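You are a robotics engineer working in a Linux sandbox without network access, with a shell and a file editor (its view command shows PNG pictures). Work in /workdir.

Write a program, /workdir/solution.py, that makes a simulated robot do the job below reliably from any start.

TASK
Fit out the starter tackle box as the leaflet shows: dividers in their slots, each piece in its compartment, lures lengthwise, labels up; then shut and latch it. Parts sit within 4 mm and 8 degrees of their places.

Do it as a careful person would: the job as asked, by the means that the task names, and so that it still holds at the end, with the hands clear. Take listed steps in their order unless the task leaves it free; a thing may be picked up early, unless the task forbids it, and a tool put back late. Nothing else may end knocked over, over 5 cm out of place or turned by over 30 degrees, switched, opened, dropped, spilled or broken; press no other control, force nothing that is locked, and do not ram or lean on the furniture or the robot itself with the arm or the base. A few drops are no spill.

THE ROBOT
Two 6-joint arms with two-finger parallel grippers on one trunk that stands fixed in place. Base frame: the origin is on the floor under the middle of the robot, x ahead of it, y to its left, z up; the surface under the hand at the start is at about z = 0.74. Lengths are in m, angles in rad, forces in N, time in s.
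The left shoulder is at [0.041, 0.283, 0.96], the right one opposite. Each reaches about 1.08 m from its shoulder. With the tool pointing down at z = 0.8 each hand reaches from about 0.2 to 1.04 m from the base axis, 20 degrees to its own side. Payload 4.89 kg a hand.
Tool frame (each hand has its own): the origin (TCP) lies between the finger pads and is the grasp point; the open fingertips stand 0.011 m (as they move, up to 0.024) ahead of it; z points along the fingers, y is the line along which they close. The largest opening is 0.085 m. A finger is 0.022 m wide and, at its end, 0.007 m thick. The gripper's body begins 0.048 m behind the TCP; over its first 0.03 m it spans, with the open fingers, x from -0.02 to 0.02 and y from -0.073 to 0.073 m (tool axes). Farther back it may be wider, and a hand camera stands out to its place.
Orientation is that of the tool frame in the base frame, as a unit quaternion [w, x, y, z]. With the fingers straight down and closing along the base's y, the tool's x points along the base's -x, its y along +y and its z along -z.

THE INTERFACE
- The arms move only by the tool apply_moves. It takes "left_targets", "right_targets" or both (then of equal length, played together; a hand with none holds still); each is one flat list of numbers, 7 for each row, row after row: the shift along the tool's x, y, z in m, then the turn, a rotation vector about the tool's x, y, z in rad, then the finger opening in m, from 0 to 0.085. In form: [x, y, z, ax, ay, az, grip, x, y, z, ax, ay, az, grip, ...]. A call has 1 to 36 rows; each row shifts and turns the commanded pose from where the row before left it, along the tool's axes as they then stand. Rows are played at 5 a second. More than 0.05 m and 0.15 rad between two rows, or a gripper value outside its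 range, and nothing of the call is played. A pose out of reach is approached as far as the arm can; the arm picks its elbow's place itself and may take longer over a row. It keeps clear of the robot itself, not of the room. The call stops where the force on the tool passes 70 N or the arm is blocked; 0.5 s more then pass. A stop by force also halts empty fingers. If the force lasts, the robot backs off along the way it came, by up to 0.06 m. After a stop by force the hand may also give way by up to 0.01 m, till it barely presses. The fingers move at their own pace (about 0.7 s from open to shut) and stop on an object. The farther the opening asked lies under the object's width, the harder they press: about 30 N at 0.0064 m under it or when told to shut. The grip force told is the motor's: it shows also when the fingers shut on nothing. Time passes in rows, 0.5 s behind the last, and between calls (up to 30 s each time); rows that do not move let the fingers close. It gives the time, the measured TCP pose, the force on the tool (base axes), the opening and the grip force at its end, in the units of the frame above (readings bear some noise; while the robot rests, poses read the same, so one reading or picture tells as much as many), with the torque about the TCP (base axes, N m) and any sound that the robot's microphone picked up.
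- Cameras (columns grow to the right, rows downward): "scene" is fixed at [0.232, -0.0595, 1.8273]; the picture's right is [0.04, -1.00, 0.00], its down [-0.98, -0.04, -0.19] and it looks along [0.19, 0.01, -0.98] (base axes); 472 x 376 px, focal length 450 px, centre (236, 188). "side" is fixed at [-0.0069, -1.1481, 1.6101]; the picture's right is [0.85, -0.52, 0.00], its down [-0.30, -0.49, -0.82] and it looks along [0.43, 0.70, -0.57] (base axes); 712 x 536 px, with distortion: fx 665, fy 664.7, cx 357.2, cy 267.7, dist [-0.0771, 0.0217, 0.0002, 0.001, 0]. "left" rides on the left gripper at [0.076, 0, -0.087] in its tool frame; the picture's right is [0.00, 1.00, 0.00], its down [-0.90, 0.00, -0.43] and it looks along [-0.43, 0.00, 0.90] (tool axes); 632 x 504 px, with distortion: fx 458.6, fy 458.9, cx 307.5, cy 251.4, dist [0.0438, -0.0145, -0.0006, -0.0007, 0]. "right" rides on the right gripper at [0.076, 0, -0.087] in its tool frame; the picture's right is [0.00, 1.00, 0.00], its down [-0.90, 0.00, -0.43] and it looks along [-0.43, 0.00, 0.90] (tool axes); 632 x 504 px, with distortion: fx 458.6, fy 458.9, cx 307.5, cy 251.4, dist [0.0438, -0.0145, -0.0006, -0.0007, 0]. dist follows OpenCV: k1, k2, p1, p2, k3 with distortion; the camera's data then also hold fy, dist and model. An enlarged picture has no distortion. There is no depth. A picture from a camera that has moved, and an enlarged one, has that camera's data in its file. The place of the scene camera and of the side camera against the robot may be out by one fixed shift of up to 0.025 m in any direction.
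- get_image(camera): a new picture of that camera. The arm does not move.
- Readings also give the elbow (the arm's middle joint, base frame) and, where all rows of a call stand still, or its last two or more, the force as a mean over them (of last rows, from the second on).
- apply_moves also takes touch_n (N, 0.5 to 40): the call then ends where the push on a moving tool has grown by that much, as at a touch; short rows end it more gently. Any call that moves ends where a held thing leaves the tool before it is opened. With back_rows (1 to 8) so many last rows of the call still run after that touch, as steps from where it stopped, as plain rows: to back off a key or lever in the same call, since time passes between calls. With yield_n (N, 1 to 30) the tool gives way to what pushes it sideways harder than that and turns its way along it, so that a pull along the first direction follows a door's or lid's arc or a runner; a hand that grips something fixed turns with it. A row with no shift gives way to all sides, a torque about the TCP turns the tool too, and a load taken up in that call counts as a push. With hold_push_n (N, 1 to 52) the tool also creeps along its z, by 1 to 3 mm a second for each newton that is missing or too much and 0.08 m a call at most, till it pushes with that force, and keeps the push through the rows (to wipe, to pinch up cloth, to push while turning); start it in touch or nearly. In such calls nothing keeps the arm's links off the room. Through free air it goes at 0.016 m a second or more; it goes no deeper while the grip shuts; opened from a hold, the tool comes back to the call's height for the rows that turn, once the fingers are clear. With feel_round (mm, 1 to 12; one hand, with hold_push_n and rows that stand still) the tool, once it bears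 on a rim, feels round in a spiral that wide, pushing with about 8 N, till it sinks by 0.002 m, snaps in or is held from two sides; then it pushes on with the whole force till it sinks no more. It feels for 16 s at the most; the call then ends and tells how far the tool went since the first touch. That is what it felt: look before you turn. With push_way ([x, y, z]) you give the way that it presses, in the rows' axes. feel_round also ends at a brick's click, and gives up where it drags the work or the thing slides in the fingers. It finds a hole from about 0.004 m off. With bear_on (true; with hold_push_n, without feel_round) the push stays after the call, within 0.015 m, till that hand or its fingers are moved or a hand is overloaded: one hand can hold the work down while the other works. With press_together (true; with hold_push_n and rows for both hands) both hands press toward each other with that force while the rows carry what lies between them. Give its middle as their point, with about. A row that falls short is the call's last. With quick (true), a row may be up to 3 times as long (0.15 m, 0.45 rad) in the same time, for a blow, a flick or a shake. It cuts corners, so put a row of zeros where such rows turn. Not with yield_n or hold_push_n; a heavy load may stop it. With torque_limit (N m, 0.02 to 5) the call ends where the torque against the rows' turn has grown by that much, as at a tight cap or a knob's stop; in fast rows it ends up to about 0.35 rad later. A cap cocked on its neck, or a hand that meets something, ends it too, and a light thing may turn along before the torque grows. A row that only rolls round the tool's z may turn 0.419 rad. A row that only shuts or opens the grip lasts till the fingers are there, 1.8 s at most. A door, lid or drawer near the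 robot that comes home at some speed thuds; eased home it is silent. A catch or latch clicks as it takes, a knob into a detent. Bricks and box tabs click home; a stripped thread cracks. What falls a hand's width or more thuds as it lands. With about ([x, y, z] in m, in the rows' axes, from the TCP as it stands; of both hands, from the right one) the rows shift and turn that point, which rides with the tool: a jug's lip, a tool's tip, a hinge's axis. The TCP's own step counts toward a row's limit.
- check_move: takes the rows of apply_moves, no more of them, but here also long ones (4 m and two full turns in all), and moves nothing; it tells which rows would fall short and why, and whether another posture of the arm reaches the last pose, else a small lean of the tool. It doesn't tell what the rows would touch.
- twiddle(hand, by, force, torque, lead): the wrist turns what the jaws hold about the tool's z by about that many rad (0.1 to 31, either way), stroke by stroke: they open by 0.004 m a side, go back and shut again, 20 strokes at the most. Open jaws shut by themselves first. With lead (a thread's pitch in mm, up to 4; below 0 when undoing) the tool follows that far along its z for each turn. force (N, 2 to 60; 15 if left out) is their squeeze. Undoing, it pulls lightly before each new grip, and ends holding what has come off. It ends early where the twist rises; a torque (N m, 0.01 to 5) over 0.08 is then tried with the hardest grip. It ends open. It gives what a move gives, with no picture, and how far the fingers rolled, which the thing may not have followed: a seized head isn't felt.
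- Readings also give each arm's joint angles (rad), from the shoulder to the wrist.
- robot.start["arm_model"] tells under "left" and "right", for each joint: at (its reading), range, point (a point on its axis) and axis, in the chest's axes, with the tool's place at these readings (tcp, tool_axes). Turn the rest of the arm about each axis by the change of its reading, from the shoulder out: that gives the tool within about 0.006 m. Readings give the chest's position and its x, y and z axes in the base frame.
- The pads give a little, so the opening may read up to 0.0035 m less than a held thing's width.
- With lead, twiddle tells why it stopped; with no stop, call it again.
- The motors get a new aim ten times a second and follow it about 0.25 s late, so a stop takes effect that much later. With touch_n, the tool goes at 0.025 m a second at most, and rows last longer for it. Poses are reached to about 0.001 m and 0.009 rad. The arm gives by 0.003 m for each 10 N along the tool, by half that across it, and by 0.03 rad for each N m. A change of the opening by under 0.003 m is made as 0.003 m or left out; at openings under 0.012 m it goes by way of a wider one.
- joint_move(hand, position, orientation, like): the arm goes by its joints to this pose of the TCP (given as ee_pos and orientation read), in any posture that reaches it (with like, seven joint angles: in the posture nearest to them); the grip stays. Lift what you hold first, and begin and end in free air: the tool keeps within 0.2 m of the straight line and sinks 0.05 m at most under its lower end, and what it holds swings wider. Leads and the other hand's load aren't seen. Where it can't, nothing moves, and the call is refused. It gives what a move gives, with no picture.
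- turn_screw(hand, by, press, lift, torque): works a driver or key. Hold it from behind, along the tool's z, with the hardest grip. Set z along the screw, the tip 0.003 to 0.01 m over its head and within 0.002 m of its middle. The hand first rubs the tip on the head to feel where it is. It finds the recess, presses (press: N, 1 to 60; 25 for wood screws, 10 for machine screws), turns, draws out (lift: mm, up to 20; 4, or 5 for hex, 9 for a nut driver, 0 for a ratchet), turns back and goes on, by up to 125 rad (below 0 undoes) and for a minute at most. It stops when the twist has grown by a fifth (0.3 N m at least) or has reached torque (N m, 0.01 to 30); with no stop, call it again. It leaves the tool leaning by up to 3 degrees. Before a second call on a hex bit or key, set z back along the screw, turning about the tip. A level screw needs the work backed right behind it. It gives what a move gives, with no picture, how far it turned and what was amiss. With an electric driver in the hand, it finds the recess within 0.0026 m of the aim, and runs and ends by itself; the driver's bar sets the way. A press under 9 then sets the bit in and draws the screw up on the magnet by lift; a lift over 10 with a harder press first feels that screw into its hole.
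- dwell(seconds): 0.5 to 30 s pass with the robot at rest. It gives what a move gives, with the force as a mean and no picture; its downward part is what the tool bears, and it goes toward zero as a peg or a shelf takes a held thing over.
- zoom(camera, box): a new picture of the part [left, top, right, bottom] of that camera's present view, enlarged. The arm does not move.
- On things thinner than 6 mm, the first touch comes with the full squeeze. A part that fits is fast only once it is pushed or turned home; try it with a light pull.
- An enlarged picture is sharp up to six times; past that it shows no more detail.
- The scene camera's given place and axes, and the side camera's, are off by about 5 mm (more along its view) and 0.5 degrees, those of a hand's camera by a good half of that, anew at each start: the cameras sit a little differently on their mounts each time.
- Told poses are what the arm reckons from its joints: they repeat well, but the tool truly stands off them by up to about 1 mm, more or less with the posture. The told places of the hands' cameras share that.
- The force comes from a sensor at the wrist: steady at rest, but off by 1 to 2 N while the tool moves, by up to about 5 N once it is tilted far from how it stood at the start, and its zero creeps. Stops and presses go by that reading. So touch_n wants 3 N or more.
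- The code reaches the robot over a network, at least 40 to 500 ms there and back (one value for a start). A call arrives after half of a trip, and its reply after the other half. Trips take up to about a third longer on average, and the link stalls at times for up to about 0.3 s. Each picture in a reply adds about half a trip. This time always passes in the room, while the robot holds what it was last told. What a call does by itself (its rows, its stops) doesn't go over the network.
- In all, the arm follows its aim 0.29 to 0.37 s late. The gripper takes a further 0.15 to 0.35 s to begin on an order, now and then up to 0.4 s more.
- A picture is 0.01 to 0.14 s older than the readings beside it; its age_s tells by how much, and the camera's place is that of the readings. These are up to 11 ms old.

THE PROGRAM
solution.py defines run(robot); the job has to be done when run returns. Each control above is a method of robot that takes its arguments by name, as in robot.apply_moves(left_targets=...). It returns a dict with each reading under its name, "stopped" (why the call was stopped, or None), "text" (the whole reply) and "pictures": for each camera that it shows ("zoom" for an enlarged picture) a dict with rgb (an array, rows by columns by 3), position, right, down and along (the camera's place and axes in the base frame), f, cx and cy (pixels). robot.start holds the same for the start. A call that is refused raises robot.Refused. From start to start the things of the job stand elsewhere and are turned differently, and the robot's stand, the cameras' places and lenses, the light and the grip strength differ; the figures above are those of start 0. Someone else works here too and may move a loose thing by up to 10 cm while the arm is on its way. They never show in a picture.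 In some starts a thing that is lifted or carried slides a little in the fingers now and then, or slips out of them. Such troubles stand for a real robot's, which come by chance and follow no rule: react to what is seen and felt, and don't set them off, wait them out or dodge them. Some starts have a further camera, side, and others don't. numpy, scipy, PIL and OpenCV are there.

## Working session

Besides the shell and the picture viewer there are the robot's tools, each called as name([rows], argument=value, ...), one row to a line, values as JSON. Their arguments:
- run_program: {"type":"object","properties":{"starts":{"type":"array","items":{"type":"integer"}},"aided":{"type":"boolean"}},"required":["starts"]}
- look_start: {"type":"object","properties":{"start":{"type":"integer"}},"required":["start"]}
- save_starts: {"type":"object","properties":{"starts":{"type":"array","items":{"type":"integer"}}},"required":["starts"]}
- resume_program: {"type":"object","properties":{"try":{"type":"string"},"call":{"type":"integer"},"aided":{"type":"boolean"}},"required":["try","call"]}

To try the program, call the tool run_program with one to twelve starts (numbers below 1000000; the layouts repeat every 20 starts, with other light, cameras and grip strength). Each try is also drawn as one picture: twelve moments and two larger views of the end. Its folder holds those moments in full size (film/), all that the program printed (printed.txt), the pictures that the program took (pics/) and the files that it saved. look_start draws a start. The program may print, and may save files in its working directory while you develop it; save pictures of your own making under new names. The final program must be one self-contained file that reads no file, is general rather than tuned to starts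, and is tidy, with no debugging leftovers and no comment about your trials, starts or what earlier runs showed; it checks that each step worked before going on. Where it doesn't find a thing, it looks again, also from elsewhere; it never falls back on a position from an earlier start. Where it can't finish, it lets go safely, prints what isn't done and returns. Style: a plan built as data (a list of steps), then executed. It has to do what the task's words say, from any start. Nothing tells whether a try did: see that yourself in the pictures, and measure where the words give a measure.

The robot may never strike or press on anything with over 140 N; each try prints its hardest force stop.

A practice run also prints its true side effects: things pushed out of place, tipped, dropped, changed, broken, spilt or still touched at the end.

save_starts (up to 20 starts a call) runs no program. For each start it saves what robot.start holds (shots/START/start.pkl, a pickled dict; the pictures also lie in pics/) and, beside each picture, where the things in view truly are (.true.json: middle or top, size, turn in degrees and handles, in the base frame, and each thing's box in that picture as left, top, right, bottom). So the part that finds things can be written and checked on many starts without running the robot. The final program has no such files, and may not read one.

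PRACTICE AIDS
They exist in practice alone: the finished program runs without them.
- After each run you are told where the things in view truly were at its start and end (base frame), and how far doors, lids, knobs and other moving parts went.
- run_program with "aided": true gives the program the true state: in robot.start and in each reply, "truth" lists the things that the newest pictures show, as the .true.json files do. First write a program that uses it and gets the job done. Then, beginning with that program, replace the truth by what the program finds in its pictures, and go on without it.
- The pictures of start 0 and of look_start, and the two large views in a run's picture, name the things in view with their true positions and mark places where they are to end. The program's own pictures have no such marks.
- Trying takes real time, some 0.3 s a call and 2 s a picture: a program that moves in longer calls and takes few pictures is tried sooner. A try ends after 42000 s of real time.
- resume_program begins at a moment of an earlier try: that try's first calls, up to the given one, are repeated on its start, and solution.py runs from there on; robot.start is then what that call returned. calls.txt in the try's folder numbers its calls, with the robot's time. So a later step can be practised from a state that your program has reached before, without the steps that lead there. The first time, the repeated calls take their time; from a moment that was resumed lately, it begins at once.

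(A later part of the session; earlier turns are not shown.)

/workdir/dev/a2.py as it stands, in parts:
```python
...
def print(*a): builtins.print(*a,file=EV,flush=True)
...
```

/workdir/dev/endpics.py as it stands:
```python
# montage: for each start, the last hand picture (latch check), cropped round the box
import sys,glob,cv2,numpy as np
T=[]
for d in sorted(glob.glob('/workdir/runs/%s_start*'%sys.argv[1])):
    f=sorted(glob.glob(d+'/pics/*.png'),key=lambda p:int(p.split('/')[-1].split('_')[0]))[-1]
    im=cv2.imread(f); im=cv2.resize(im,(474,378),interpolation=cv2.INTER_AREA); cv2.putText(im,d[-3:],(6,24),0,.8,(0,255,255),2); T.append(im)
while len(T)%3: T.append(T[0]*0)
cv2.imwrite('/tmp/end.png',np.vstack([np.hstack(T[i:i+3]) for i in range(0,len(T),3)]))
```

View /tmp/leaf.png

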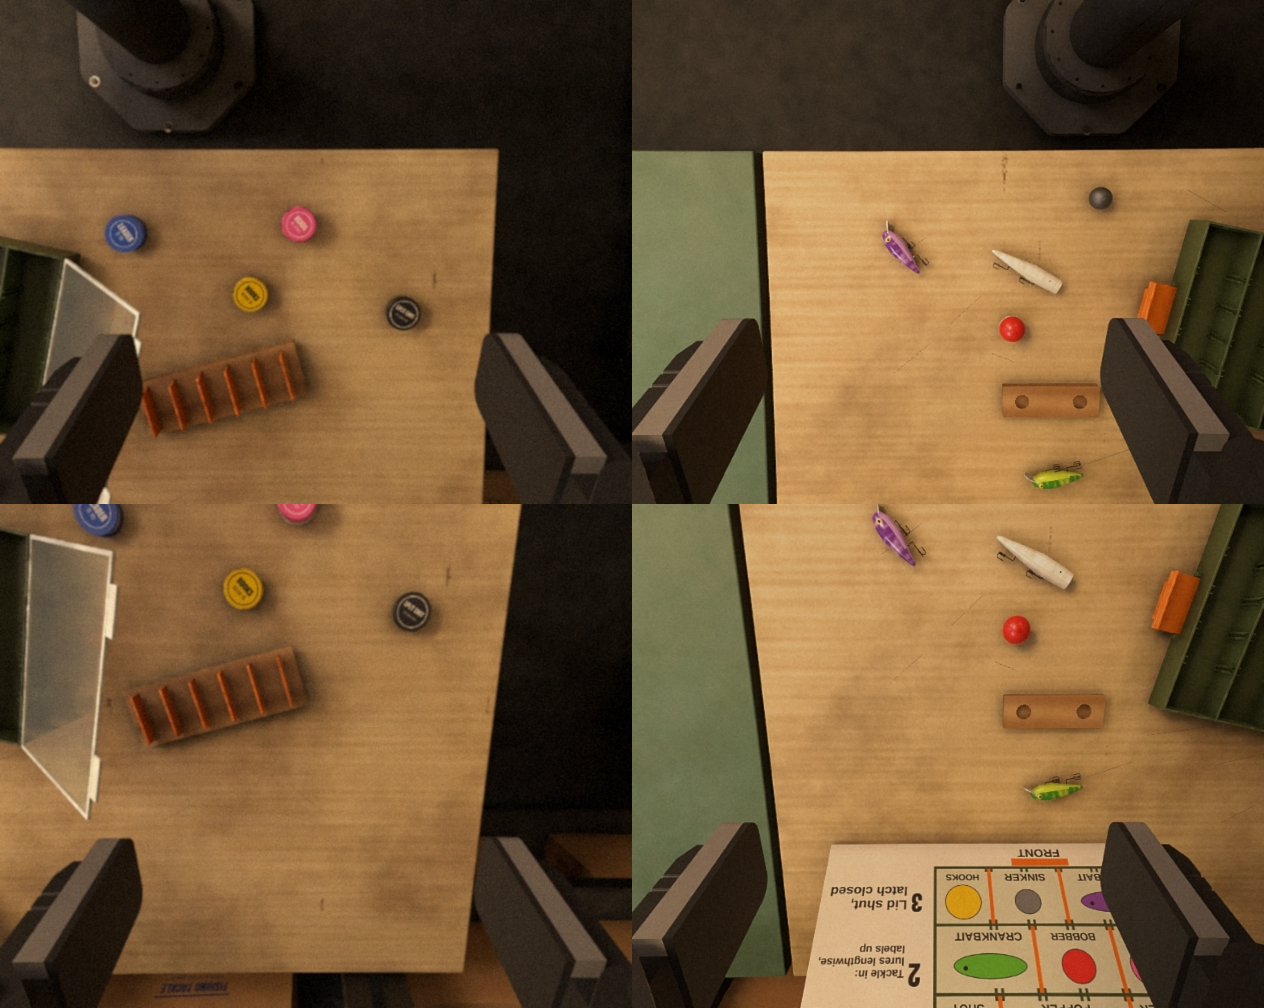

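```bash
cd /workdir && grep "RESULT bobber\|RESULT sinker" runs/0[34]*/events.txt | grep -v "tilt 0 " | cut -c1-110; python - <<'EOF'
import glob,cv2,numpy as np
T=[]
for d in sorted(glob.glob('/workdir/runs/052_start*'))+sorted(glob.glob('/workdir/runs/050_start*')):
    f=sorted(glob.glob(d+'/pics/*.png'),key=lambda p:int(p.split('/')[-1].split('_')[0]))[-1]
    im=cv2.imread(f)[110:330,215:405]; im=cv2.resize(im,None,fx=1.3,fy=1.3,interpolation=cv2.INTER_CUBIC); cv2.putText(im,d[-3:],(6,24),0,.7,(0,255,255),2); T.append(im)
cv2.imwrite('/tmp/end.png',np.vstack([np.hstack(T[i:i+6]) for i in range(0,len(T),6)]))
EOF
```

```text
runs/030_start222/events.txt:  RESULT sinker [-1.2 -0.3] yaw 96 tilt 90 boxerr [0.6 0.7]
runs/030_start225/events.txt:  RESULT bobber [-0.8 -2. ] yaw -25 tilt 59 boxerr [ 0.  -0.2]
runs/031_start236/events.txt:  RESULT bobber [164.8 -23.2] yaw -38 tilt 28 boxerr [-49.7   0.3]
runs/032_start238/events.txt:  RESULT bobber [1.7 0.6] yaw 17 tilt 28 boxerr [ 0.4 -0.5]
runs/032_start238/events.txt:  RESULT bobber [1.7 0.6] yaw 17 tilt 28 boxerr [ 0.3 -0.8]
runs/047_start262/events.txt:  RESULT bobber [-0.3  0.7] yaw 84 tilt 90 boxerr [0.7 1.1]
runs/047_start262/events.txt:  RESULT sinker [-0.5  0.6] yaw 101 tilt 152 boxerr [-0.5 -0. ]
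runs/047_start265/events.txt:  RESULT bobber [-2.1 -0.2] yaw -175 tilt 152 boxerr [-0.  0.]
runs/047_start265/events.txt:  RESULT sinker [-0.3  0.4] yaw -145 tilt 90 boxerr [-0.7  1.4]
runs/047_start268/events.txt:  RESULT bobber [93.2 14.2] yaw -123 tilt 121 boxerr [0.4 0.9]
runs/047_start268/events.txt:  RESULT sinker [52.9 47.2] yaw 112 tilt 121 boxerr [-0.6 -0.7]
runs/047_start268/events.txt:  RESULT bobber [90.1 14.6] yaw -123 tilt 121 boxerr [-0.3  0.9]
runs/047_start268/events.txt:  RESULT sinker [51.6 47.9] yaw 112 tilt 121 boxerr [-0.9 -0.6]
runs/047_start274/events.txt:  RESULT bobber [ 281.3 -157.6] yaw 98 tilt 90 boxerr [250.5 -66.4]
runs/047_start274/events.txt:  RESULT bobber [ 281.3 -157.6] yaw 98 tilt 90 boxerr [250.5 -66.4]
```

View /tmp/end.png

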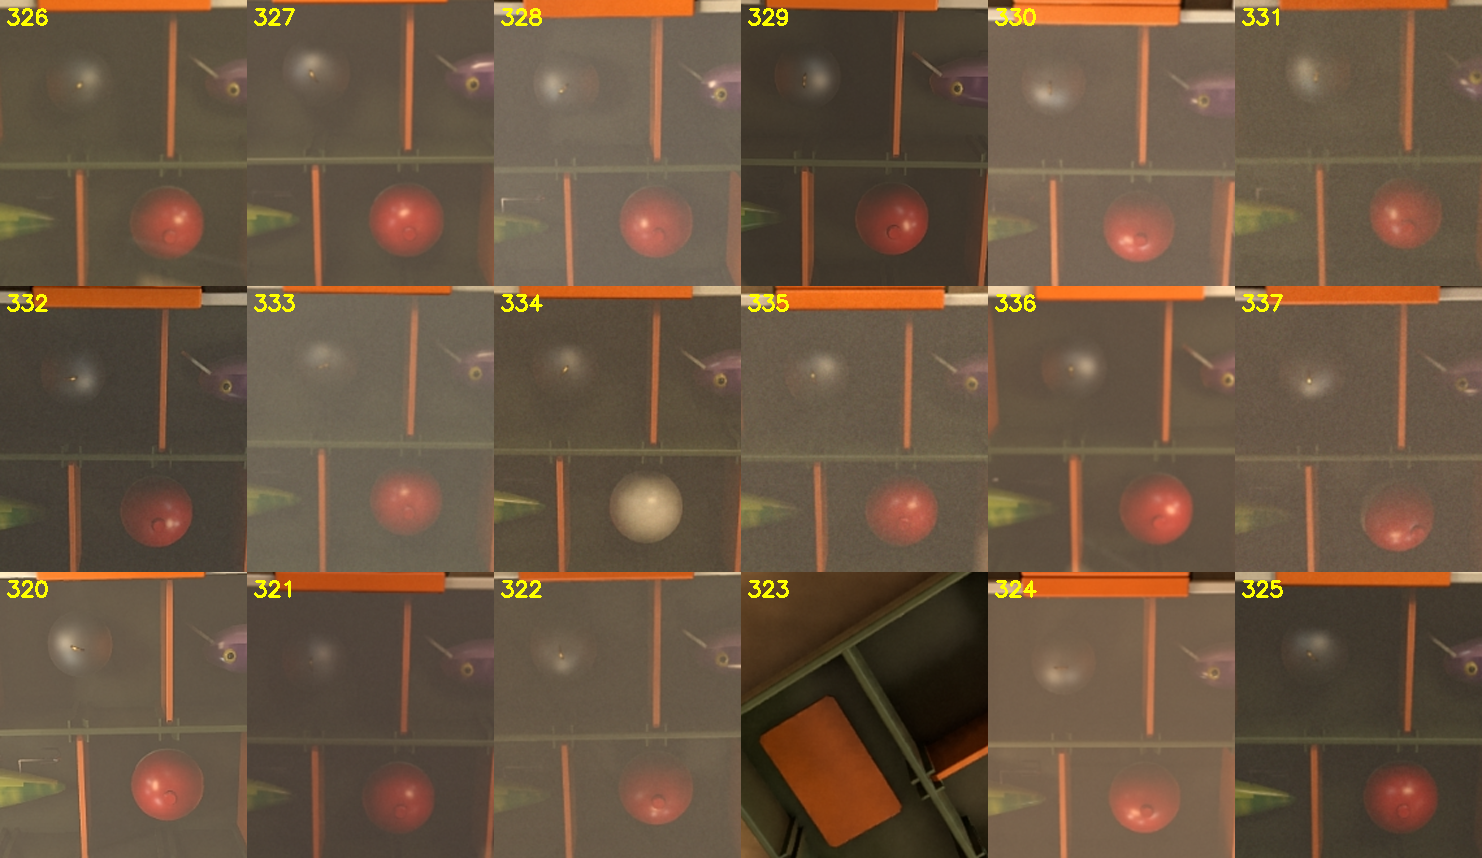

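```bash
cd /workdir && python - <<'EOF'
import glob,cv2,numpy as np,json
d='/workdir/runs/052_start337'
F=sorted(glob.glob(d+'/pics/*.png'),key=lambda p:int(p.split('/')[-1].split('_')[0]))
T=[]
for f in F[4:]:
    im=cv2.imread(f); b,g,r=[im[...,i].astype(float)+1 for i in range(3)]
    m=((r/g>2.6)&(g/b<1.7)&(g/b>0.85)&(r>70)).astype(np.uint8)
    n,lab,st,c=cv2.connectedComponentsWithStats(cv2.morphologyEx(m,cv2.MORPH_OPEN,np.ones((7,7))))
    if n<2: continue
    k=1+st[1:,4].argmax()
    if st[k,4]<900 or int(f.split('/')[-1].split('_')[0])<400: continue
    x,y=c[k]; h=int(max(st[k,2],st[k,3])*1.1)
    p=cv2.getRectSubPix(im,(2*h,2*h),(x,y)); p=cv2.resize(p,(170,170)); cv2.putText(p,f.split('/')[-1][:5],(3,15),0,.5,(0,255,255),1); T.append(p)
print(len(T))
T=T[:48]
while len(T)%8: T.append(T[0]*0)
cv2.imwrite('/tmp/end.png',np.vstack([np.hstack(T[i:i+8]) for i in range(0,len(T),8)]))
EOF
```

```text
5
```

View /tmp/end.png

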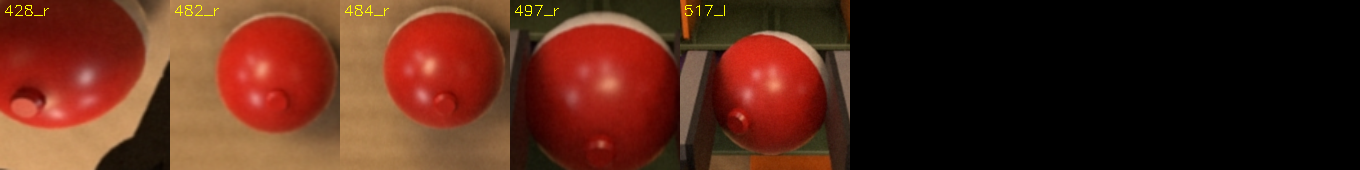

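run_program(starts=[338,339,340,341,342,343,344,345,346,347,348,349])

```text
start 338: the program ran to its end; ended at 954 s after 525 calls; force stops 0; side effects: none; picture: runs/053_start338/film.png
truly, at the start (base frame, m): starter tackle box middle [0.554, -0.143, 0.76], turned -114.0 degrees; divider middle [0.553, 0.25, 0.762], turned -70.0 degrees; divider middle [0.565, 0.218, 0.762], turned -70.0 degrees; divider middle [0.576, 0.186, 0.762], turned -70.0 degrees; divider middle [0.588, 0.154, 0.762], turned -70.0 degrees; divider middle [0.599, 0.122, 0.762], turned -70.0 degrees; divider middle [0.61, 0.09, 0.762], turned -70.0 degrees; leader spool middle [0.41, 0.11, 0.749], turned -96.0 degrees; popper middle [0.562, -0.379, 0.749], turned 133.0 degrees; split shot tin middle [0.754, 0.023, 0.75], turned 97.0 degrees; bead jar middle [0.739, 0.199, 0.754], turned -71.0 degrees; bobber middle [0.516, -0.457, 0.756], turned -66.0 degrees; crankbait middle [0.562, -0.574, 0.748], turned -29.0 degrees; crankbait middle [0.44, -0.363, 0.748], turned -178.0 degrees; cannonball sinker middle [0.423, -0.496, 0.753], turned 124.0 degrees; hook tin middle [0.455, 0.251, 0.75], turned -18.0 degrees
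truly, at the end (base frame, m): starter tackle box middle [0.561, -0.153, 0.76], turned -115.0 degrees; divider middle [0.639, -0.128, 0.761], turned -115.0 degrees; divider middle [0.593, -0.229, 0.761], turned -115.0 degrees; divider middle [0.583, -0.102, 0.761], turned -115.0 degrees; divider middle [0.553, -0.169, 0.761], turned -115.0 degrees; divider middle [0.513, -0.111, 0.761], turned -115.0 degrees; divider middle [0.482, -0.177, 0.761], turned -115.0 degrees; leader spool middle [0.651, -0.101, 0.753], turned -125.0 degrees; popper middle [0.616, -0.178, 0.753], turned -115.0 degrees; split shot tin middle [0.582, -0.252, 0.754], turned 78.0 degrees; bead jar middle [0.595, -0.078, 0.758], turned -70.0 degrees; bobber middle [0.567, -0.135, 0.76], turned -93.0 degrees; crankbait middle [0.535, -0.211, 0.752], turned -117.0 degrees; crankbait middle [0.532, -0.07, 0.752], turned -115.0 degrees; cannonball sinker middle [0.496, -0.143, 0.757], turned 99.0 degrees; hook tin middle [0.47, -0.201, 0.754], turned -10.0 degrees
stow green crankbait: the green crankbait is no longer where it was
The box is fitted out, shut and latched.

start 339: the program ran to its end; ended at 1912 s after 874 calls; force stops 0; side effects: none; picture: runs/053_start339/film.png
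truly, at the start (base frame, m): starter tackle box middle [0.677, -0.099, 0.76], turned -21.0 degrees; divider middle [0.658, 0.24, 0.762], turned -86.0 degrees; divider middle [0.66, 0.206, 0.762], turned -86.0 degrees; divider middle [0.663, 0.172, 0.762], turned -86.0 degrees; divider middle [0.665, 0.139, 0.762], turned -86.0 degrees; divider middle [0.668, 0.105, 0.762], turned -86.0 degrees; divider middle [0.671, 0.071, 0.762], turned -86.0 degrees; leader spool middle [0.469, -0.036, 0.749], turned -151.0 degrees; popper middle [0.431, -0.199, 0.749], turned 76.0 degrees; split shot tin middle [0.458, 0.154, 0.75], turned -27.0 degrees; bead jar middle [0.516, 0.292, 0.754], turned -58.0 degrees; bobber middle [0.677, -0.483, 0.756], turned -50.0 degrees; crankbait middle [0.462, -0.1, 0.748], turned -8.0 degrees; crankbait middle [0.544, -0.418, 0.748], turned 167.0 degrees; cannonball sinker middle [0.619, -0.366, 0.753], turned 8.0 degrees; hook tin middle [0.812, 0.271, 0.75], turned 164.0 degrees
truly, at the end (base frame, m): starter tackle box middle [0.681, -0.083, 0.76], turned -19.0 degrees; divider middle [0.649, -0.008, 0.761], turned -19.0 degrees; divider middle [0.753, -0.043, 0.761], turned -19.0 degrees; divider middle [0.629, -0.065, 0.761], turned -19.0 degrees; divider middle [0.698, -0.088, 0.761], turned -19.0 degrees; divider middle [0.644, -0.135, 0.761], turned -18.0 degrees; divider middle [0.714, -0.158, 0.761], turned 161.0 degrees; leader spool middle [0.623, 0.001, 0.753], turned -144.0 degrees; popper middle [0.701, -0.026, 0.753], turned -19.0 degrees; split shot tin middle [0.777, -0.051, 0.754], turned 39.0 degrees; bead jar middle [0.603, -0.056, 0.758], turned -41.0 degrees; bobber middle [0.663, -0.077, 0.76], turned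 21.0 degrees; crankbait middle [0.743, -0.103, 0.752], turned -19.0 degrees; crankbait middle [0.601, -0.12, 0.752], turned -19.0 degrees; cannonball sinker middle [0.679, -0.145, 0.757], turned 107.0 degrees; hook tin middle [0.739, -0.166, 0.754], turned -119.0 degrees
stow divider 6: the divider 6 does not stand in its slot
stow divider 6: the divider 6 does not stand in its slot
stow divider 6: the fingers missed the divider 6
stow divider 6: the divider 6 has to be taken up anew
stow divider 6: the divider 6 does not go into its place
stow divider 6: the divider 6 does not go into its place
stow divider 6: the divider 6 does not stand in its slot
stow divider 6: the divider 6 does not stand in its slot
stow divider 6: the fingers missed the divider 6
stow divider 6: the divider 6 has to be taken up anew
stow divider 6: the divider 6 does not go into its place
The box is fitted out, shut and latched.

start 340: the program ran to its end; ended at 985 s after 521 calls; force stops 0; side effects: none; picture: runs/053_start340/film.png
truly, at the start (base frame, m): starter tackle box middle [0.495, -0.094, 0.76], turned -110.0 degrees; divider middle [0.53, 0.255, 0.762], turned -90.0 degrees; divider middle [0.53, 0.221, 0.762], turned -90.0 degrees; divider middle [0.53, 0.187, 0.762], turned -90.0 degrees; divider middle [0.53, 0.153, 0.762], turned -90.0 degrees; divider middle [0.53, 0.119, 0.762], turned -90.0 degrees; divider middle [0.53, 0.085, 0.762], turned -90.0 degrees; leader spool middle [0.417, 0.203, 0.749], turned 67.0 degrees; popper middle [0.588, -0.504, 0.749], turned 14.0 degrees; split shot tin middle [0.385, 0.097, 0.75], turned -139.0 degrees; bead jar middle [0.615, 0.186, 0.754], turned -73.0 degrees; bobber middle [0.615, -0.28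, 0.756], turned -121.0 degrees; crankbait middle [0.452, -0.296, 0.748], turned 112.0 degrees; crankbait middle [0.313, -0.195, 0.748], turned -27.0 degrees; cannonball sinker middle [0.465, -0.431, 0.753], turned -106.0 degrees; hook tin middle [0.305, 0.007, 0.75], turned -106.0 degrees
truly, at the end (base frame, m): starter tackle box middle [0.497, -0.096, 0.76], turned -109.0 degrees; divider middle [0.573, -0.065, 0.761], turned -109.0 degrees; divider middle [0.536, -0.169, 0.761], turned -109.0 degrees; divider middle [0.515, -0.045, 0.761], turned -109.0 degrees; divider middle [0.491, -0.113, 0.761], turned -109.0 degrees; divider middle [0.445, -0.059, 0.761], turned -110.0 degrees; divider middle [0.421, -0.127, 0.761], turned -109.0 degrees; leader spool middle [0.582, -0.038, 0.753], turned 46.0 degrees; popper middle [0.554, -0.117, 0.753], turned -110.0 degrees; split shot tin middle [0.529, -0.194, 0.754], turned -101.0 degrees; bead jar middle [0.524, -0.019, 0.758], turned -65.0 degrees; bobber middle [0.504, -0.079, 0.76], turned -139.0 degrees; crankbait middle [0.475, -0.157, 0.752], turned -110.0 degrees; crankbait middle [0.461, -0.016, 0.752], turned -110.0 degrees; cannonball sinker middle [0.434, -0.092, 0.757], turned -157.0 degrees; hook tin middle [0.411, -0.154, 0.754], turned -68.0 degrees
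stow split shot tin: the split shot tin is no longer where it was
The box is fitted out, shut and latched.

start 341: the program ran to its end; ended at 1181 s after 575 calls; force stops 1, the hardest at 70 N; side effects: none; picture: runs/053_start341/film.png
truly, at the start (base frame, m): starter tackle box middle [0.661, -0.011, 0.76], turned 4.0 degrees; divider middle [0.554, 0.315, 0.762], turned -58.0 degrees; divider middle [0.572, 0.286, 0.762], turned -58.0 degrees; divider middle [0.59, 0.257, 0.762], turned -58.0 degrees; divider middle [0.608, 0.229, 0.762], turned -58.0 degrees; divider middle [0.626, 0.2, 0.762], turned -58.0 degrees; divider middle [0.644, 0.171, 0.762], turned -58.0 degrees; leader spool middle [0.5, 0.013, 0.749], turned 80.0 degrees; popper middle [0.391, -0.331, 0.749], turned 132.0 degrees; split shot tin middle [0.377, 0.075, 0.75], turned -130.0 degrees; bead jar middle [0.322, 0.194, 0.754], turned 3.0 degrees; bobber middle [0.624, -0.285, 0.756], turned 32.0 degrees; crankbait middle [0.394, -0.024, 0.748], turned 174.0 degrees; crankbait middle [0.492, -0.069, 0.748], turned -112.0 degrees; cannonball sinker middle [0.528, -0.387, 0.753], turned 5.0 degrees; hook tin middle [0.427, 0.2, 0.75], turned 143.0 degrees
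truly, at the end (base frame, m): starter tackle box middle [0.676, -0.024, 0.76], turned 5.0 degrees; divider middle [0.616, 0.032, 0.761], turned 5.0 degrees; divider middle [0.726, 0.041, 0.761], turned 5.0 degrees; divider middle [0.621, -0.028, 0.761], turned -175.0 degrees; divider middle [0.693, -0.023, 0.761], turned -175.0 degrees; divider middle [0.663, -0.087, 0.761], turned -175.0 degrees; divider middle [0.735, -0.08, 0.761], turned -175.0 degrees; leader spool middle [0.587, 0.03, 0.753], turned 115.0 degrees; popper middle [0.672, 0.036, 0.753], turned 5.0 degrees; split shot tin middle [0.753, 0.044, 0.754], turned -125.0 degrees; bead jar middle [0.594, -0.03, 0.758], turned 8.0 degrees; bobber middle [0.657, -0.025, 0.76], turned -21.0 degrees; crankbait middle [0.74, -0.018, 0.752], turned 5.0 degrees; crankbait middle [0.616, -0.09, 0.752], turned 4.0 degrees; cannonball sinker middle [0.698, -0.082, 0.757], turned -51.0 degrees; hook tin middle [0.762, -0.077, 0.754], turned 122.0 degrees
stow split shot tin: the split shot tin is no longer where it was
The box is fitted out, shut and latched.

start 342: the program ran to its end; ended at 1063 s after 560 calls; force stops 0; side effects: none; picture: runs/053_start342/film.png
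truly, at the start (base frame, m): starter tackle box middle [0.63, -0.043, 0.76], turned 149.0 degrees; divider middle [0.607, 0.323, 0.762], turned -67.0 degrees; divider middle [0.62, 0.292, 0.762], turned -67.0 degrees; divider middle [0.633, 0.26, 0.762], turned -67.0 degrees; divider middle [0.646, 0.229, 0.762], turned -67.0 degrees; divider middle [0.659, 0.198, 0.762], turned -67.0 degrees; divider middle [0.673, 0.166, 0.762], turned -67.0 degrees; leader spool middle [0.505, 0.289, 0.749], turned 148.0 degrees; popper middle [0.424, -0.368, 0.749], turned 89.0 degrees; split shot tin middle [0.476, 0.15, 0.75], turned 20.0 degrees; bead jar middle [0.439, -0.015, 0.754], turned 52.0 degrees; bobber middle [0.623, -0.246, 0.756], turned -64.0 degrees; crankbait middle [0.792, -0.301, 0.748], turned 79.0 degrees; crankbait middle [0.622, -0.455, 0.748], turned -119.0 degrees; cannonball sinker middle [0.502, -0.281, 0.753], turned -169.0 degrees; hook tin middle [0.858, 0.213, 0.75], turned 55.0 degrees
truly, at the end (base frame, m): starter tackle box middle [0.625, -0.05, 0.76], turned 149.0 degrees; divider middle [0.64, -0.131, 0.761], turned -31.0 degrees; divider middle [0.546, -0.073, 0.761], turned -32.0 degrees; divider middle [0.672, -0.078, 0.761], turned -31.0 degrees; divider middle [0.609, -0.04, 0.761], turned -31.0 degrees; divider middle [0.672, -0.007, 0.761], turned -31.0 degrees; divider middle [0.61, 0.031, 0.761], turned -32.0 degrees; leader spool middle [0.663, -0.144, 0.753], turned 22.0 degrees; popper middle [0.592, -0.103, 0.753], turned 147.0 degrees; split shot tin middle [0.522, -0.059, 0.754], turned 67.0 degrees; bead jar middle [0.694, -0.094, 0.758], turned 56.0 degrees; bobber middle [0.64, -0.058, 0.759], turned 20.0 degrees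; crankbait middle [0.57, -0.017, 0.752], turned 148.0 degrees; crankbait middle [0.71, -0.032, 0.752], turned 148.0 degrees; cannonball sinker middle [0.641, 0.011, 0.757], turned -86.0 degrees; hook tin middle [0.586, 0.045, 0.754], turned 53.0 degrees
The box is fitted out, shut and latched.

start 343: the program ran to its end; ended at 1375 s after 598 calls; force stops 0; side effects: none; picture: runs/053_start343/film.png
truly, at the start (base frame, m): starter tackle box middle [0.584, -0.101, 0.76], turned -139.0 degrees; divider middle [0.697, 0.253, 0.762], turned -89.0 degrees; divider middle [0.698, 0.219, 0.762], turned -89.0 degrees; divider middle [0.699, 0.185, 0.762], turned -89.0 degrees; divider middle [0.699, 0.151, 0.762], turned -89.0 degrees; divider middle [0.7, 0.117, 0.762], turned -89.0 degrees; divider middle [0.701, 0.083, 0.762], turned -89.0 degrees; leader spool middle [0.795, 0.177, 0.749], turned 86.0 degrees; popper middle [0.566, -0.285, 0.749], turned 173.0 degrees; split shot tin middle [0.695, 0.314, 0.75], turned 168.0 degrees; bead jar middle [0.531, 0.283, 0.754], turned -19.0 degrees; bobber middle [0.799, -0.016, 0.756], turned -32.0 degrees; crankbait middle [0.701, -0.535, 0.748], turned -73.0 degrees; crankbait middle [0.498, -0.391, 0.748], turned 54.0 degrees; cannonball sinker middle [0.431, -0.37, 0.753], turned -168.0 degrees; hook tin middle [0.511, 0.143, 0.75], turned -140.0 degrees
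truly, at the end (base frame, m): starter tackle box middle [0.585, -0.105, 0.76], turned -138.0 degrees; divider middle [0.667, -0.114, 0.761], turned -138.0 degrees; divider middle [0.584, -0.188, 0.761], turned -138.0 degrees; divider middle [0.626, -0.069, 0.761], turned -138.0 degrees; divider middle [0.572, -0.117, 0.761], turned -138.0 degrees; divider middle [0.558, -0.048, 0.761], turned -138.0 degrees; divider middle [0.504, -0.096, 0.761], turned -138.0 degrees; leader spool middle [0.687, -0.095, 0.753], turned 37.0 degrees; popper middle [0.626, -0.152, 0.753], turned -140.0 degrees; split shot tin middle [0.564, -0.206, 0.754], turned 79.0 degrees; bead jar middle [0.647, -0.05, 0.758], turned -6.0 degrees; bobber middle [0.6, -0.094, 0.76], turned -83.0 degrees; crankbait middle [0.539, -0.148, 0.752], turned -139.0 degrees; crankbait middle [0.595, -0.016, 0.752], turned -139.0 degrees; cannonball sinker middle [0.531, -0.072, 0.757], turned 166.0 degrees; hook tin middle [0.484, -0.115, 0.754], turned -169.0 degrees
stow bead jar: the bead jar is no longer where it was
stow hook tin: the hook tin has not come along
stow sinker: the sinker has not come along
The box is fitted out, shut and latched.

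start 344: the program ran to its end; ended at 1072 s after 505 calls; force stops 0; side effects: none; picture: runs/053_start344/film.png
truly, at the start (base frame, m): starter tackle box middle [0.493, -0.057, 0.76], turned -179.0 degrees; divider middle [0.48, 0.3, 0.762], turned -101.0 degrees; divider middle [0.473, 0.266, 0.762], turned -101.0 degrees; divider middle [0.467, 0.233, 0.762], turned -101.0 degrees; divider middle [0.46, 0.2, 0.762], turned -101.0 degrees; divider middle [0.454, 0.166, 0.762], turned -101.0 degrees; divider middle [0.447, 0.133, 0.762], turned -101.0 degrees; leader spool middle [0.381, 0.393, 0.749], turned -64.0 degrees; popper middle [0.549, -0.394, 0.749], turned -132.0 degrees; split shot tin middle [0.631, 0.412, 0.75], turned 7.0 degrees; bead jar middle [0.325, 0.234, 0.754], turned 35.0 degrees; bobber middle [0.332, -0.135, 0.756], turned 113.0 degrees; crankbait middle [0.354, -0.219, 0.748], turned -113.0 degrees; crankbait middle [0.303, 0.014, 0.748], turned -155.0 degrees; cannonball sinker middle [0.336, -0.339, 0.753], turned -179.0 degrees; hook tin middle [0.326, 0.146, 0.75], turned 17.0 degrees
truly, at the end (base frame, m): starter tackle box middle [0.496, -0.06, 0.76], turned -178.0 degrees; divider middle [0.553, -0.12, 0.761], turned -178.0 degrees; divider middle [0.443, -0.123, 0.761], turned -178.0 degrees; divider middle [0.551, -0.058, 0.761], turned -178.0 degrees; divider middle [0.477, -0.061, 0.761], turned -178.0 degrees; divider middle [0.512, 0.001, 0.761], turned -178.0 degrees; divider middle [0.439, -0.001, 0.761], turned -178.0 degrees; leader spool middle [0.58, -0.119, 0.753], turned -151.0 degrees; popper middle [0.496, -0.122, 0.753], turned -179.0 degrees; split shot tin middle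 [0.415, -0.124, 0.754], turned -76.0 degrees; bead jar middle [0.58, -0.058, 0.758], turned 35.0 degrees; bobber middle [0.514, -0.06, 0.76], turned 25.0 degrees; crankbait middle [0.43, -0.063, 0.752], turned -179.0 degrees; crankbait middle [0.559, 0.003, 0.752], turned -178.0 degrees; cannonball sinker middle [0.476, -0.001, 0.757], turned -177.0 degrees; hook tin middle [0.411, -0.002, 0.754], turned 8.0 degrees
stow hook tin: the hook tin is no longer where it was
stow sinker: the sinker is no longer where it was
stow sinker: the sinker is no longer where it was
The box is fitted out, shut and latched.

start 345: the program ran to its end; ended at 1215 s after 632 calls; force stops 0; side effects: none; picture: runs/053_start345/film.png
truly, at the start (base frame, m): starter tackle box middle [0.642, -0.098, 0.76], turned -12.0 degrees; divider middle [0.737, 0.278, 0.762], turned -103.0 degrees; divider middle [0.73, 0.245, 0.762], turned -103.0 degrees; divider middle [0.723, 0.212, 0.762], turned -103.0 degrees; divider middle [0.715, 0.179, 0.762], turned -103.0 degrees; divider middle [0.708, 0.146, 0.762], turned -103.0 degrees; divider middle [0.7, 0.113, 0.762], turned -103.0 degrees; leader spool middle [0.536, 0.136, 0.749], turned -53.0 degrees; popper middle [0.583, -0.492, 0.749], turned -174.0 degrees; split shot tin middle [0.44, -0.094, 0.75], turned -163.0 degrees; bead jar middle [0.583, 0.257, 0.754], turned -77.0 degrees; bobber middle [0.446, -0.206, 0.756], turned 24.0 degrees; crankbait middle [0.538, -0.307, 0.748], turned 56.0 degrees; crankbait middle [0.451, -0.308, 0.748], turned 76.0 degrees; cannonball sinker middle [0.809, -0.303, 0.753], turned 47.0 degrees; hook tin middle [0.429, 0.123, 0.75], turned -112.0 degrees
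truly, at the end (base frame, m): starter tackle box middle [0.637, -0.098, 0.76], turned -11.0 degrees; divider middle [0.595, -0.027, 0.761], turned -11.0 degrees; divider middle [0.703, -0.048, 0.761], turned 169.0 degrees; divider middle [0.584, -0.087, 0.761], turned 169.0 degrees; divider middle [0.655, -0.101, 0.761], turned -11.0 degrees; divider middle [0.607, -0.154, 0.761], turned -11.0 degrees; divider middle [0.679, -0.169, 0.761], turned -11.0 degrees; leader spool middle [0.567, -0.022, 0.753], turned 22.0 degrees; popper middle [0.649, -0.038, 0.753], turned -12.0 degrees; split shot tin middle [0.732, -0.055, 0.754], turned -83.0 degrees; bead jar middle [0.556, -0.081, 0.758], turned -105.0 degrees; bobber middle [0.62, -0.093, 0.759], turned 80.0 degrees; crankbait middle [0.7, -0.11, 0.752], turned -12.0 degrees; crankbait middle [0.562, -0.144, 0.752], turned -12.0 degrees; cannonball sinker middle [0.642, -0.161, 0.757], turned 150.0 degrees; hook tin middle [0.705, -0.174, 0.754], turned -122.0 degrees
stow divider 2: the divider 2 has not come along
stow divider 4: the divider 4 has not come along
The box is fitted out, shut and latched.

start 346: the program ran to its end; ended at 1029 s after 542 calls; force stops 0; side effects: none; picture: runs/053_start346/film.png
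truly, at the start (base frame, m): starter tackle box middle [0.516, -0.012, 0.76], turned 17.0 degrees; divider middle [0.594, 0.352, 0.762], turned -94.0 degrees; divider middle [0.592, 0.318, 0.762], turned -94.0 degrees; divider middle [0.59, 0.284, 0.762], turned -94.0 degrees; divider middle [0.588, 0.25, 0.762], turned -94.0 degrees; divider middle [0.586, 0.216, 0.762], turned -94.0 degrees; divider middle [0.584, 0.182, 0.762], turned -94.0 degrees; leader spool middle [0.425, 0.318, 0.749], turned 143.0 degrees; popper middle [0.432, -0.244, 0.749], turned 97.0 degrees; split shot tin middle [0.326, 0.099, 0.75], turned 137.0 degrees; bead jar middle [0.448, 0.169, 0.754], turned -31.0 degrees; bobber middle [0.696, -0.138, 0.756], turned -173.0 degrees; crankbait middle [0.675, -0.291, 0.748], turned 41.0 degrees; crankbait middle [0.341, -0.003, 0.748], turned -106.0 degrees; cannonball sinker middle [0.324, -0.216, 0.753], turned -46.0 degrees; hook tin middle [0.74, 0.112, 0.75], turned 159.0 degrees
truly, at the end (base frame, m): starter tackle box middle [0.515, -0.009, 0.76], turned 17.0 degrees; divider middle [0.444, 0.034, 0.761], turned -164.0 degrees; divider middle [0.55, 0.065, 0.761], turned -163.0 degrees; divider middle [0.462, -0.025, 0.761], turned -163.0 degrees; divider middle [0.532, -0.003, 0.761], turned -163.0 degrees; divider middle [0.516, -0.073, 0.761], turned -163.0 degrees; divider middle [0.585, -0.051, 0.761], turned -163.0 degrees; leader spool middle [0.418, 0.026, 0.753], turned -107.0 degrees; popper middle [0.497, 0.05, 0.753], turned 16.0 degrees; split shot tin middle [0.579, 0.074, 0.754], turned -116.0 degrees; bead jar middle [0.436, -0.033, 0.758], turned -48.0 degrees; bobber middle [0.498, -0.014, 0.76], turned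 113.0 degrees; crankbait middle [0.576, 0.01, 0.752], turned 17.0 degrees; crankbait middle [0.471, -0.085, 0.752], turned 16.0 degrees; cannonball sinker middle [0.55, -0.06, 0.757], turned -119.0 degrees; hook tin middle [0.611, -0.043, 0.754], turned 146.0 degrees
The box is fitted out, shut and latched.

start 347: the program ran to its end; ended at 1097 s after 558 calls; force stops 0; side effects: none; picture: runs/053_start347/film.png
truly, at the start (base frame, m): starter tackle box middle [0.582, -0.009, 0.76], turned -49.0 degrees; divider middle [0.796, 0.288, 0.762], turned -86.0 degrees; divider middle [0.799, 0.254, 0.762], turned -86.0 degrees; divider middle [0.802, 0.22, 0.762], turned -86.0 degrees; divider middle [0.804, 0.186, 0.762], turned -86.0 degrees; divider middle [0.807, 0.152, 0.762], turned -86.0 degrees; divider middle [0.809, 0.118, 0.762], turned -86.0 degrees; leader spool middle [0.461, 0.283, 0.749], turned -138.0 degrees; popper middle [0.521, -0.383, 0.749], turned 36.0 degrees; split shot tin middle [0.691, 0.317, 0.75], turned -82.0 degrees; bead jar middle [0.607, 0.274, 0.754], turned 137.0 degrees; bobber middle [0.577, -0.301, 0.756], turned -27.0 degrees; crankbait middle [0.79, -0.18, 0.748], turned 3.0 degrees; crankbait middle [0.615, -0.204, 0.748], turned -17.0 degrees; cannonball sinker middle [0.49, -0.191, 0.753], turned 29.0 degrees; hook tin middle [0.521, 0.436, 0.75], turned -152.0 degrees
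truly, at the end (base frame, m): starter tackle box middle [0.57, -0.021, 0.76], turned -47.0 degrees; divider middle [0.577, 0.061, 0.761], turned -47.0 degrees; divider middle [0.652, -0.021, 0.761], turned -48.0 degrees; divider middle [0.533, 0.02, 0.761], turned -47.0 degrees; divider middle [0.582, -0.034, 0.761], turned -47.0 degrees; divider middle [0.513, -0.049, 0.761], turned -47.0 degrees; divider middle [0.562, -0.103, 0.761], turned -47.0 degrees; leader spool middle [0.558, 0.081, 0.753], turned -96.0 degrees; popper middle [0.615, 0.02, 0.753], turned -48.0 degrees; split shot tin middle [0.671, -0.041, 0.754], turned -36.0 degrees; bead jar middle [0.513, 0.04, 0.758], turned 147.0 degrees; bobber middle [0.557, -0.006, 0.76], turned 77.0 degrees; crankbait middle [0.613, -0.068, 0.752], turned -47.0 degrees; crankbait middle [0.481, -0.015, 0.752], turned -47.0 degrees; cannonball sinker middle [0.536, -0.077, 0.757], turned 72.0 degrees; hook tin middle [0.582, -0.124, 0.754], turned -137.0 degrees
The box is fitted out, shut and latched.

start 348: the program ran to its end; ended at 917 s after 539 calls; force stops 0; side effects: none; picture: runs/053_start348/film.png
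truly, at the start (base frame, m): starter tackle box middle [0.436, 0.058, 0.76], turned -106.0 degrees; divider middle [0.571, 0.398, 0.762], turned -90.0 degrees; divider middle [0.571, 0.364, 0.762], turned -90.0 degrees; divider middle [0.571, 0.33, 0.762], turned -90.0 degrees; divider middle [0.571, 0.296, 0.762], turned -90.0 degrees; divider middle [0.571, 0.262, 0.762], turned -90.0 degrees; divider middle [0.571, 0.228, 0.762], turned -90.0 degrees; leader spool middle [0.417, 0.328, 0.749], turned 39.0 degrees; popper middle [0.517, -0.164, 0.749], turned 17.0 degrees; split shot tin middle [0.738, 0.303, 0.75], turned 121.0 degrees; bead jar middle [0.679, 0.431, 0.754], turned -138.0 degrees; bobber middle [0.338, -0.154, 0.756], turned 75.0 degrees; crankbait middle [0.726, -0.023, 0.748], turned -175.0 degrees; crankbait middle [0.432, -0.325, 0.748], turned 137.0 degrees; cannonball sinker middle [0.602, -0.34, 0.753], turned -78.0 degrees; hook tin middle [0.565, 0.508, 0.75], turned -136.0 degrees
truly, at the end (base frame, m): starter tackle box middle [0.439, 0.058, 0.76], turned -107.0 degrees; divider middle [0.513, 0.093, 0.761], turned -107.0 degrees; divider middle [0.481, -0.013, 0.761], turned -107.0 degrees; divider middle [0.455, 0.111, 0.761], turned -107.0 degrees; divider middle [0.434, 0.04, 0.761], turned -107.0 degrees; divider middle [0.385, 0.093, 0.761], turned -107.0 degrees; divider middle [0.365, 0.023, 0.761], turned -106.0 degrees; leader spool middle [0.521, 0.12, 0.753], turned 16.0 degrees; popper middle [0.498, 0.041, 0.753], turned -106.0 degrees; split shot tin middle [0.474, -0.039, 0.754], turned 110.0 degrees; bead jar middle [0.461, 0.137, 0.758], turned -121.0 degrees; bobber middle [0.444, 0.076, 0.76], turned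 57.0 degrees; crankbait middle [0.421, -0.004, 0.752], turned -107.0 degrees; crankbait middle [0.398, 0.137, 0.752], turned -108.0 degrees; cannonball sinker middle [0.374, 0.058, 0.757], turned -94.0 degrees; hook tin middle [0.357, -0.003, 0.754], turned -126.0 degrees
stow popper: the popper is no longer where it was
The box is fitted out, shut and latched.

start 349: the program ran to its end; ended at 1200 s after 636 calls; force stops 0; side effects: none; picture: runs/053_start349/film.png
truly, at the start (base frame, m): starter tackle box middle [0.553, -0.103, 0.76], turned 63.0 degrees; divider middle [0.67, 0.251, 0.762], turned -68.0 degrees; divider middle [0.683, 0.22, 0.762], turned -68.0 degrees; divider middle [0.696, 0.188, 0.762], turned -68.0 degrees; divider middle [0.708, 0.157, 0.762], turned -68.0 degrees; divider middle [0.721, 0.125, 0.762], turned -68.0 degrees; divider middle [0.734, 0.094, 0.762], turned -68.0 degrees; leader spool middle [0.464, 0.223, 0.749], turned 125.0 degrees; popper middle [0.405, -0.389, 0.749], turned -81.0 degrees; split shot tin middle [0.544, 0.175, 0.75], turned 144.0 degrees; bead jar middle [0.494, 0.089, 0.754], turned -70.0 degrees; bobber middle [0.431, -0.282, 0.756], turned 37.0 degrees; crankbait middle [0.481, -0.4, 0.748], turned 86.0 degrees; crankbait middle [0.431, -0.483, 0.748], turned 168.0 degrees; cannonball sinker middle [0.714, -0.46, 0.753], turned -6.0 degrees; hook tin middle [0.549, 0.287, 0.75], turned -43.0 degrees
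truly, at the end (base frame, m): starter tackle box middle [0.58, -0.129, 0.76], turned 65.0 degrees; divider middle [0.502, -0.153, 0.761], turned -115.0 degrees; divider middle [0.549, -0.053, 0.761], turned -115.0 degrees; divider middle [0.557, -0.179, 0.761], turned -115.0 degrees; divider middle [0.588, -0.113, 0.761], turned -115.0 degrees; divider middle [0.628, -0.171, 0.761], turned -115.0 degrees; divider middle [0.66, -0.105, 0.761], turned -115.0 degrees; leader spool middle [0.49, -0.177, 0.753], turned 98.0 degrees; popper middle [0.525, -0.104, 0.753], turned 65.0 degrees; split shot tin middle [0.56, -0.027, 0.754], turned 123.0 degrees; bead jar middle [0.546, -0.205, 0.758], turned -66.0 degrees; bobber middle [0.571, -0.145, 0.76], turned 12.0 degrees; crankbait middle [0.608, -0.07, 0.752], turned 65.0 degrees; crankbait middle [0.608, -0.214, 0.752], turned 65.0 degrees; cannonball sinker middle [0.643, -0.139, 0.757], turned -31.0 degrees; hook tin middle [0.67, -0.081, 0.754], turned -38.0 degrees
stow divider 3: the divider 3 does not stand in its slot
stow divider 3: the divider 3 has to be taken up anew
stow divider 3: the divider 3 does not stand in its slot
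stow divider 3: the divider 3 has to be taken up anew
The box is fitted out, shut and latched.
```

```bash
cd /workdir && cat > /tmp/j053.txt <<'EOF'
338 561 -153 760 -115;639 -128 761 -115;593 -229 761 -115;583 -102 761 -115;553 -169 761 -115;513 -111 761 -115;482 -177 761 -115;651 -101 753 -125;616 -178 753 -115;582 -252 754 78;595 -78 758 -70;567 -135 760 -93;535 -211 752 -117;532 -70 752 -115;496 -143 757 99;470 -201 754 -10
339 681 -83 760 -19;649 -8 761 -19;753 -43 761 -19;629 -65 761 -19;698 -88 761 -19;644 -135 761 -18;714 -158 761 161;623 1 753 -144;701 -26 753 -19;777 -51 754 39;603 -56 758 -41;663 -77 760 21;743 -103 752 -19;601 -120 752 -19;679 -145 757 107;739 -166 754 -119
340 497 -96 760 -109;573 -65 761 -109;536 -169 761 -109;515 -45 761 -109;491 -113 761 -109;445 -59 761 -110;421 -127 761 -109;582 -38 753 46;554 -117 753 -110;529 -194 754 -101;524 -19 758 -65;504 -79 760 -139;475 -157 752 -110;461 -16 752 -110;434 -92 757 -157;411 -154 754 -68
341 676 -24 760 5;616 32 761 5;726 41 761 5;621 -28 761 -175;693 -23 761 -175;663 -87 761 -175;735 -80 761 -175;587 30 753 115;672 36 753 5;753 44 754 -125;594 -30 758 8;657 -25 760 -21;740 -18 752 5;616 -90 752 4;698 -82 757 -51;762 -77 754 122
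342 625 -50 760 149;640 -131 761 -31;546 -73 761 -32;672 -78 761 -31;609 -40 761 -31;672 -7 761 -31;610 31 761 -32;663 -144 753 22;592 -103 753 147;522 -59 754 67;694 -94 758 56;640 -58 759 20;570 -17 752 148;710 -32 752 148;641 11 757 -86;586 45 754 53
343 585 -105 760 -138;667 -114 761 -138;584 -188 761 -138;626 -69 761 -138;572 -117 761 -138;558 -48 761 -138;504 -96 761 -138;687 -95 753 37;626 -152 753 -140;564 -206 754 79;647 -50 758 -6;600 -94 760 -83;539 -148 752 -139;595 -16 752 -139;531 -72 757 166;484 -115 754 -169
344 496 -60 760 -178;553 -120 761 -178;443 -123 761 -178;551 -58 761 -178;477 -61 761 -178;512 1 761 -178;439 -1 761 -178;580 -119 753 -151;496 -122 753 -179;415 -124 754 -76;580 -58 758 35;514 -60 760 25;430 -63 752 -179;559 3 752 -178;476 -1 757 -177;411 -2 754 8
345 637 -98 760 -11;595 -27 761 -11;703 -48 761 169;584 -87 761 169;655 -101 761 -11;607 -154 761 -11;679 -169 761 -11;567 -22 753 22;649 -38 753 -12;732 -55 754 -83;556 -81 758 -105;620 -93 759 80;700 -110 752 -12;562 -144 752 -12;642 -161 757 150;705 -174 754 -122
346 515 -9 760 17;444 34 761 -164;550 65 761 -163;462 -25 761 -163;532 -3 761 -163;516 -73 761 -163;585 -51 761 -163;418 26 753 -107;497 50 753 16;579 74 754 -116;436 -33 758 -48;498 -14 760 113;576 10 752 17;471 -85 752 16;550 -60 757 -119;611 -43 754 146
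347 570 -21 760 -47;577 61 761 -47;652 -21 761 -48;533 20 761 -47;582 -34 761 -47;513 -49 761 -47;562 -103 761 -47;558 81 753 -96;615 20 753 -48;671 -41 754 -36;513 40 758 147;557 -6 760 77;613 -68 752 -47;481 -15 752 -47;536 -77 757 72;582 -124 754 -137
348 439 58 760 -107;513 93 761 -107;481 -13 761 -107;455 111 761 -107;434 40 761 -107;385 93 761 -107;365 23 761 -106;521 120 753 16;498 41 753 -106;474 -39 754 110;461 137 758 -121;444 76 760 57;421 -4 752 -107;398 137 752 -108;374 58 757 -94;357 -3 754 -126
349 580 -129 760 65;502 -153 761 -115;549 -53 761 -115;557 -179 761 -115;588 -113 761 -115;628 -171 761 -115;660 -105 761 -115;490 -177 753 98;525 -104 753 65;560 -27 754 123;546 -205 758 -66;571 -145 760 12;608 -70 752 65;608 -214 752 65;643 -139 757 -31;670 -81 754 -38
EOF
python dev/judge.py < /tmp/j053.txt; python dev/endpics.py 053; python -c "
import cv2; im=cv2.imread('/tmp/end.png'); cv2.imwrite('/tmp/end.png',cv2.resize(im,None,fx=.85,fy=.85,interpolation=cv2.INTER_AREA))"; head -5 runs/053_start341/calls.txt; grep -v "apply_moves$\|get_image$" runs/053_start341/calls.txt | head
```

```text
338 dividers max 1.5 mm 0 deg z {761} | pieces sinker 2.3 leader 2.3 bobber 2.1 | lures 2 deg dz 0
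339 dividers max 0.9 mm 1 deg z {761} | pieces split  2.0 sinker 1.7 hook t 1.5 | lures 0 deg dz 0
340 dividers max 1.1 mm 1 deg z {761} | pieces split  2.1 bead j 1.1 purple 1.0 | lures 1 deg dz 0
341 dividers max 1.3 mm 0 deg z {761} | pieces sinker 1.7 leader 1.7 hook t 1.7 | lures 1 deg dz 0
342 dividers max 0.7 mm 1 deg z {761} | pieces purple 1.8 bead j 1.8 bobber 1.6 | lures 2 deg dz 1
343 dividers max 1.2 mm 0 deg z {761} | pieces purple 2.5 green  2.1 bobber 1.8 | lures 2 deg dz 0
344 dividers max 0.9 mm 0 deg z {761} | pieces popper 2.3 green  1.9 bead j 1.6 | lures 1 deg dz 0
345 dividers max 0.9 mm 0 deg z {761} | pieces split  2.2 bobber 1.7 purple 1.3 | lures 1 deg dz 1
346 dividers max 1.1 mm 1 deg z {761} | pieces split  2.9 sinker 2.0 purple 1.2 | lures 1 deg dz 0
347 dividers max 1.0 mm 1 deg z {761} | pieces sinker 1.9 bobber 1.7 hook t 1.4 | lures 1 deg dz 0
348 dividers max 1.1 mm 1 deg z {761} | pieces bead j 1.9 sinker 1.3 purple 1.2 | lures 1 deg dz 0
349 dividers max 1.6 mm 0 deg z {761} | pieces bead j 1.6 bobber 1.3 split  1.3 | lures 0 deg dz 0
1 3.0 s apply_moves
2 3.2 s get_image
3 3.4 s get_image
4 5.3 s apply_moves
5 5.5 s get_image
```

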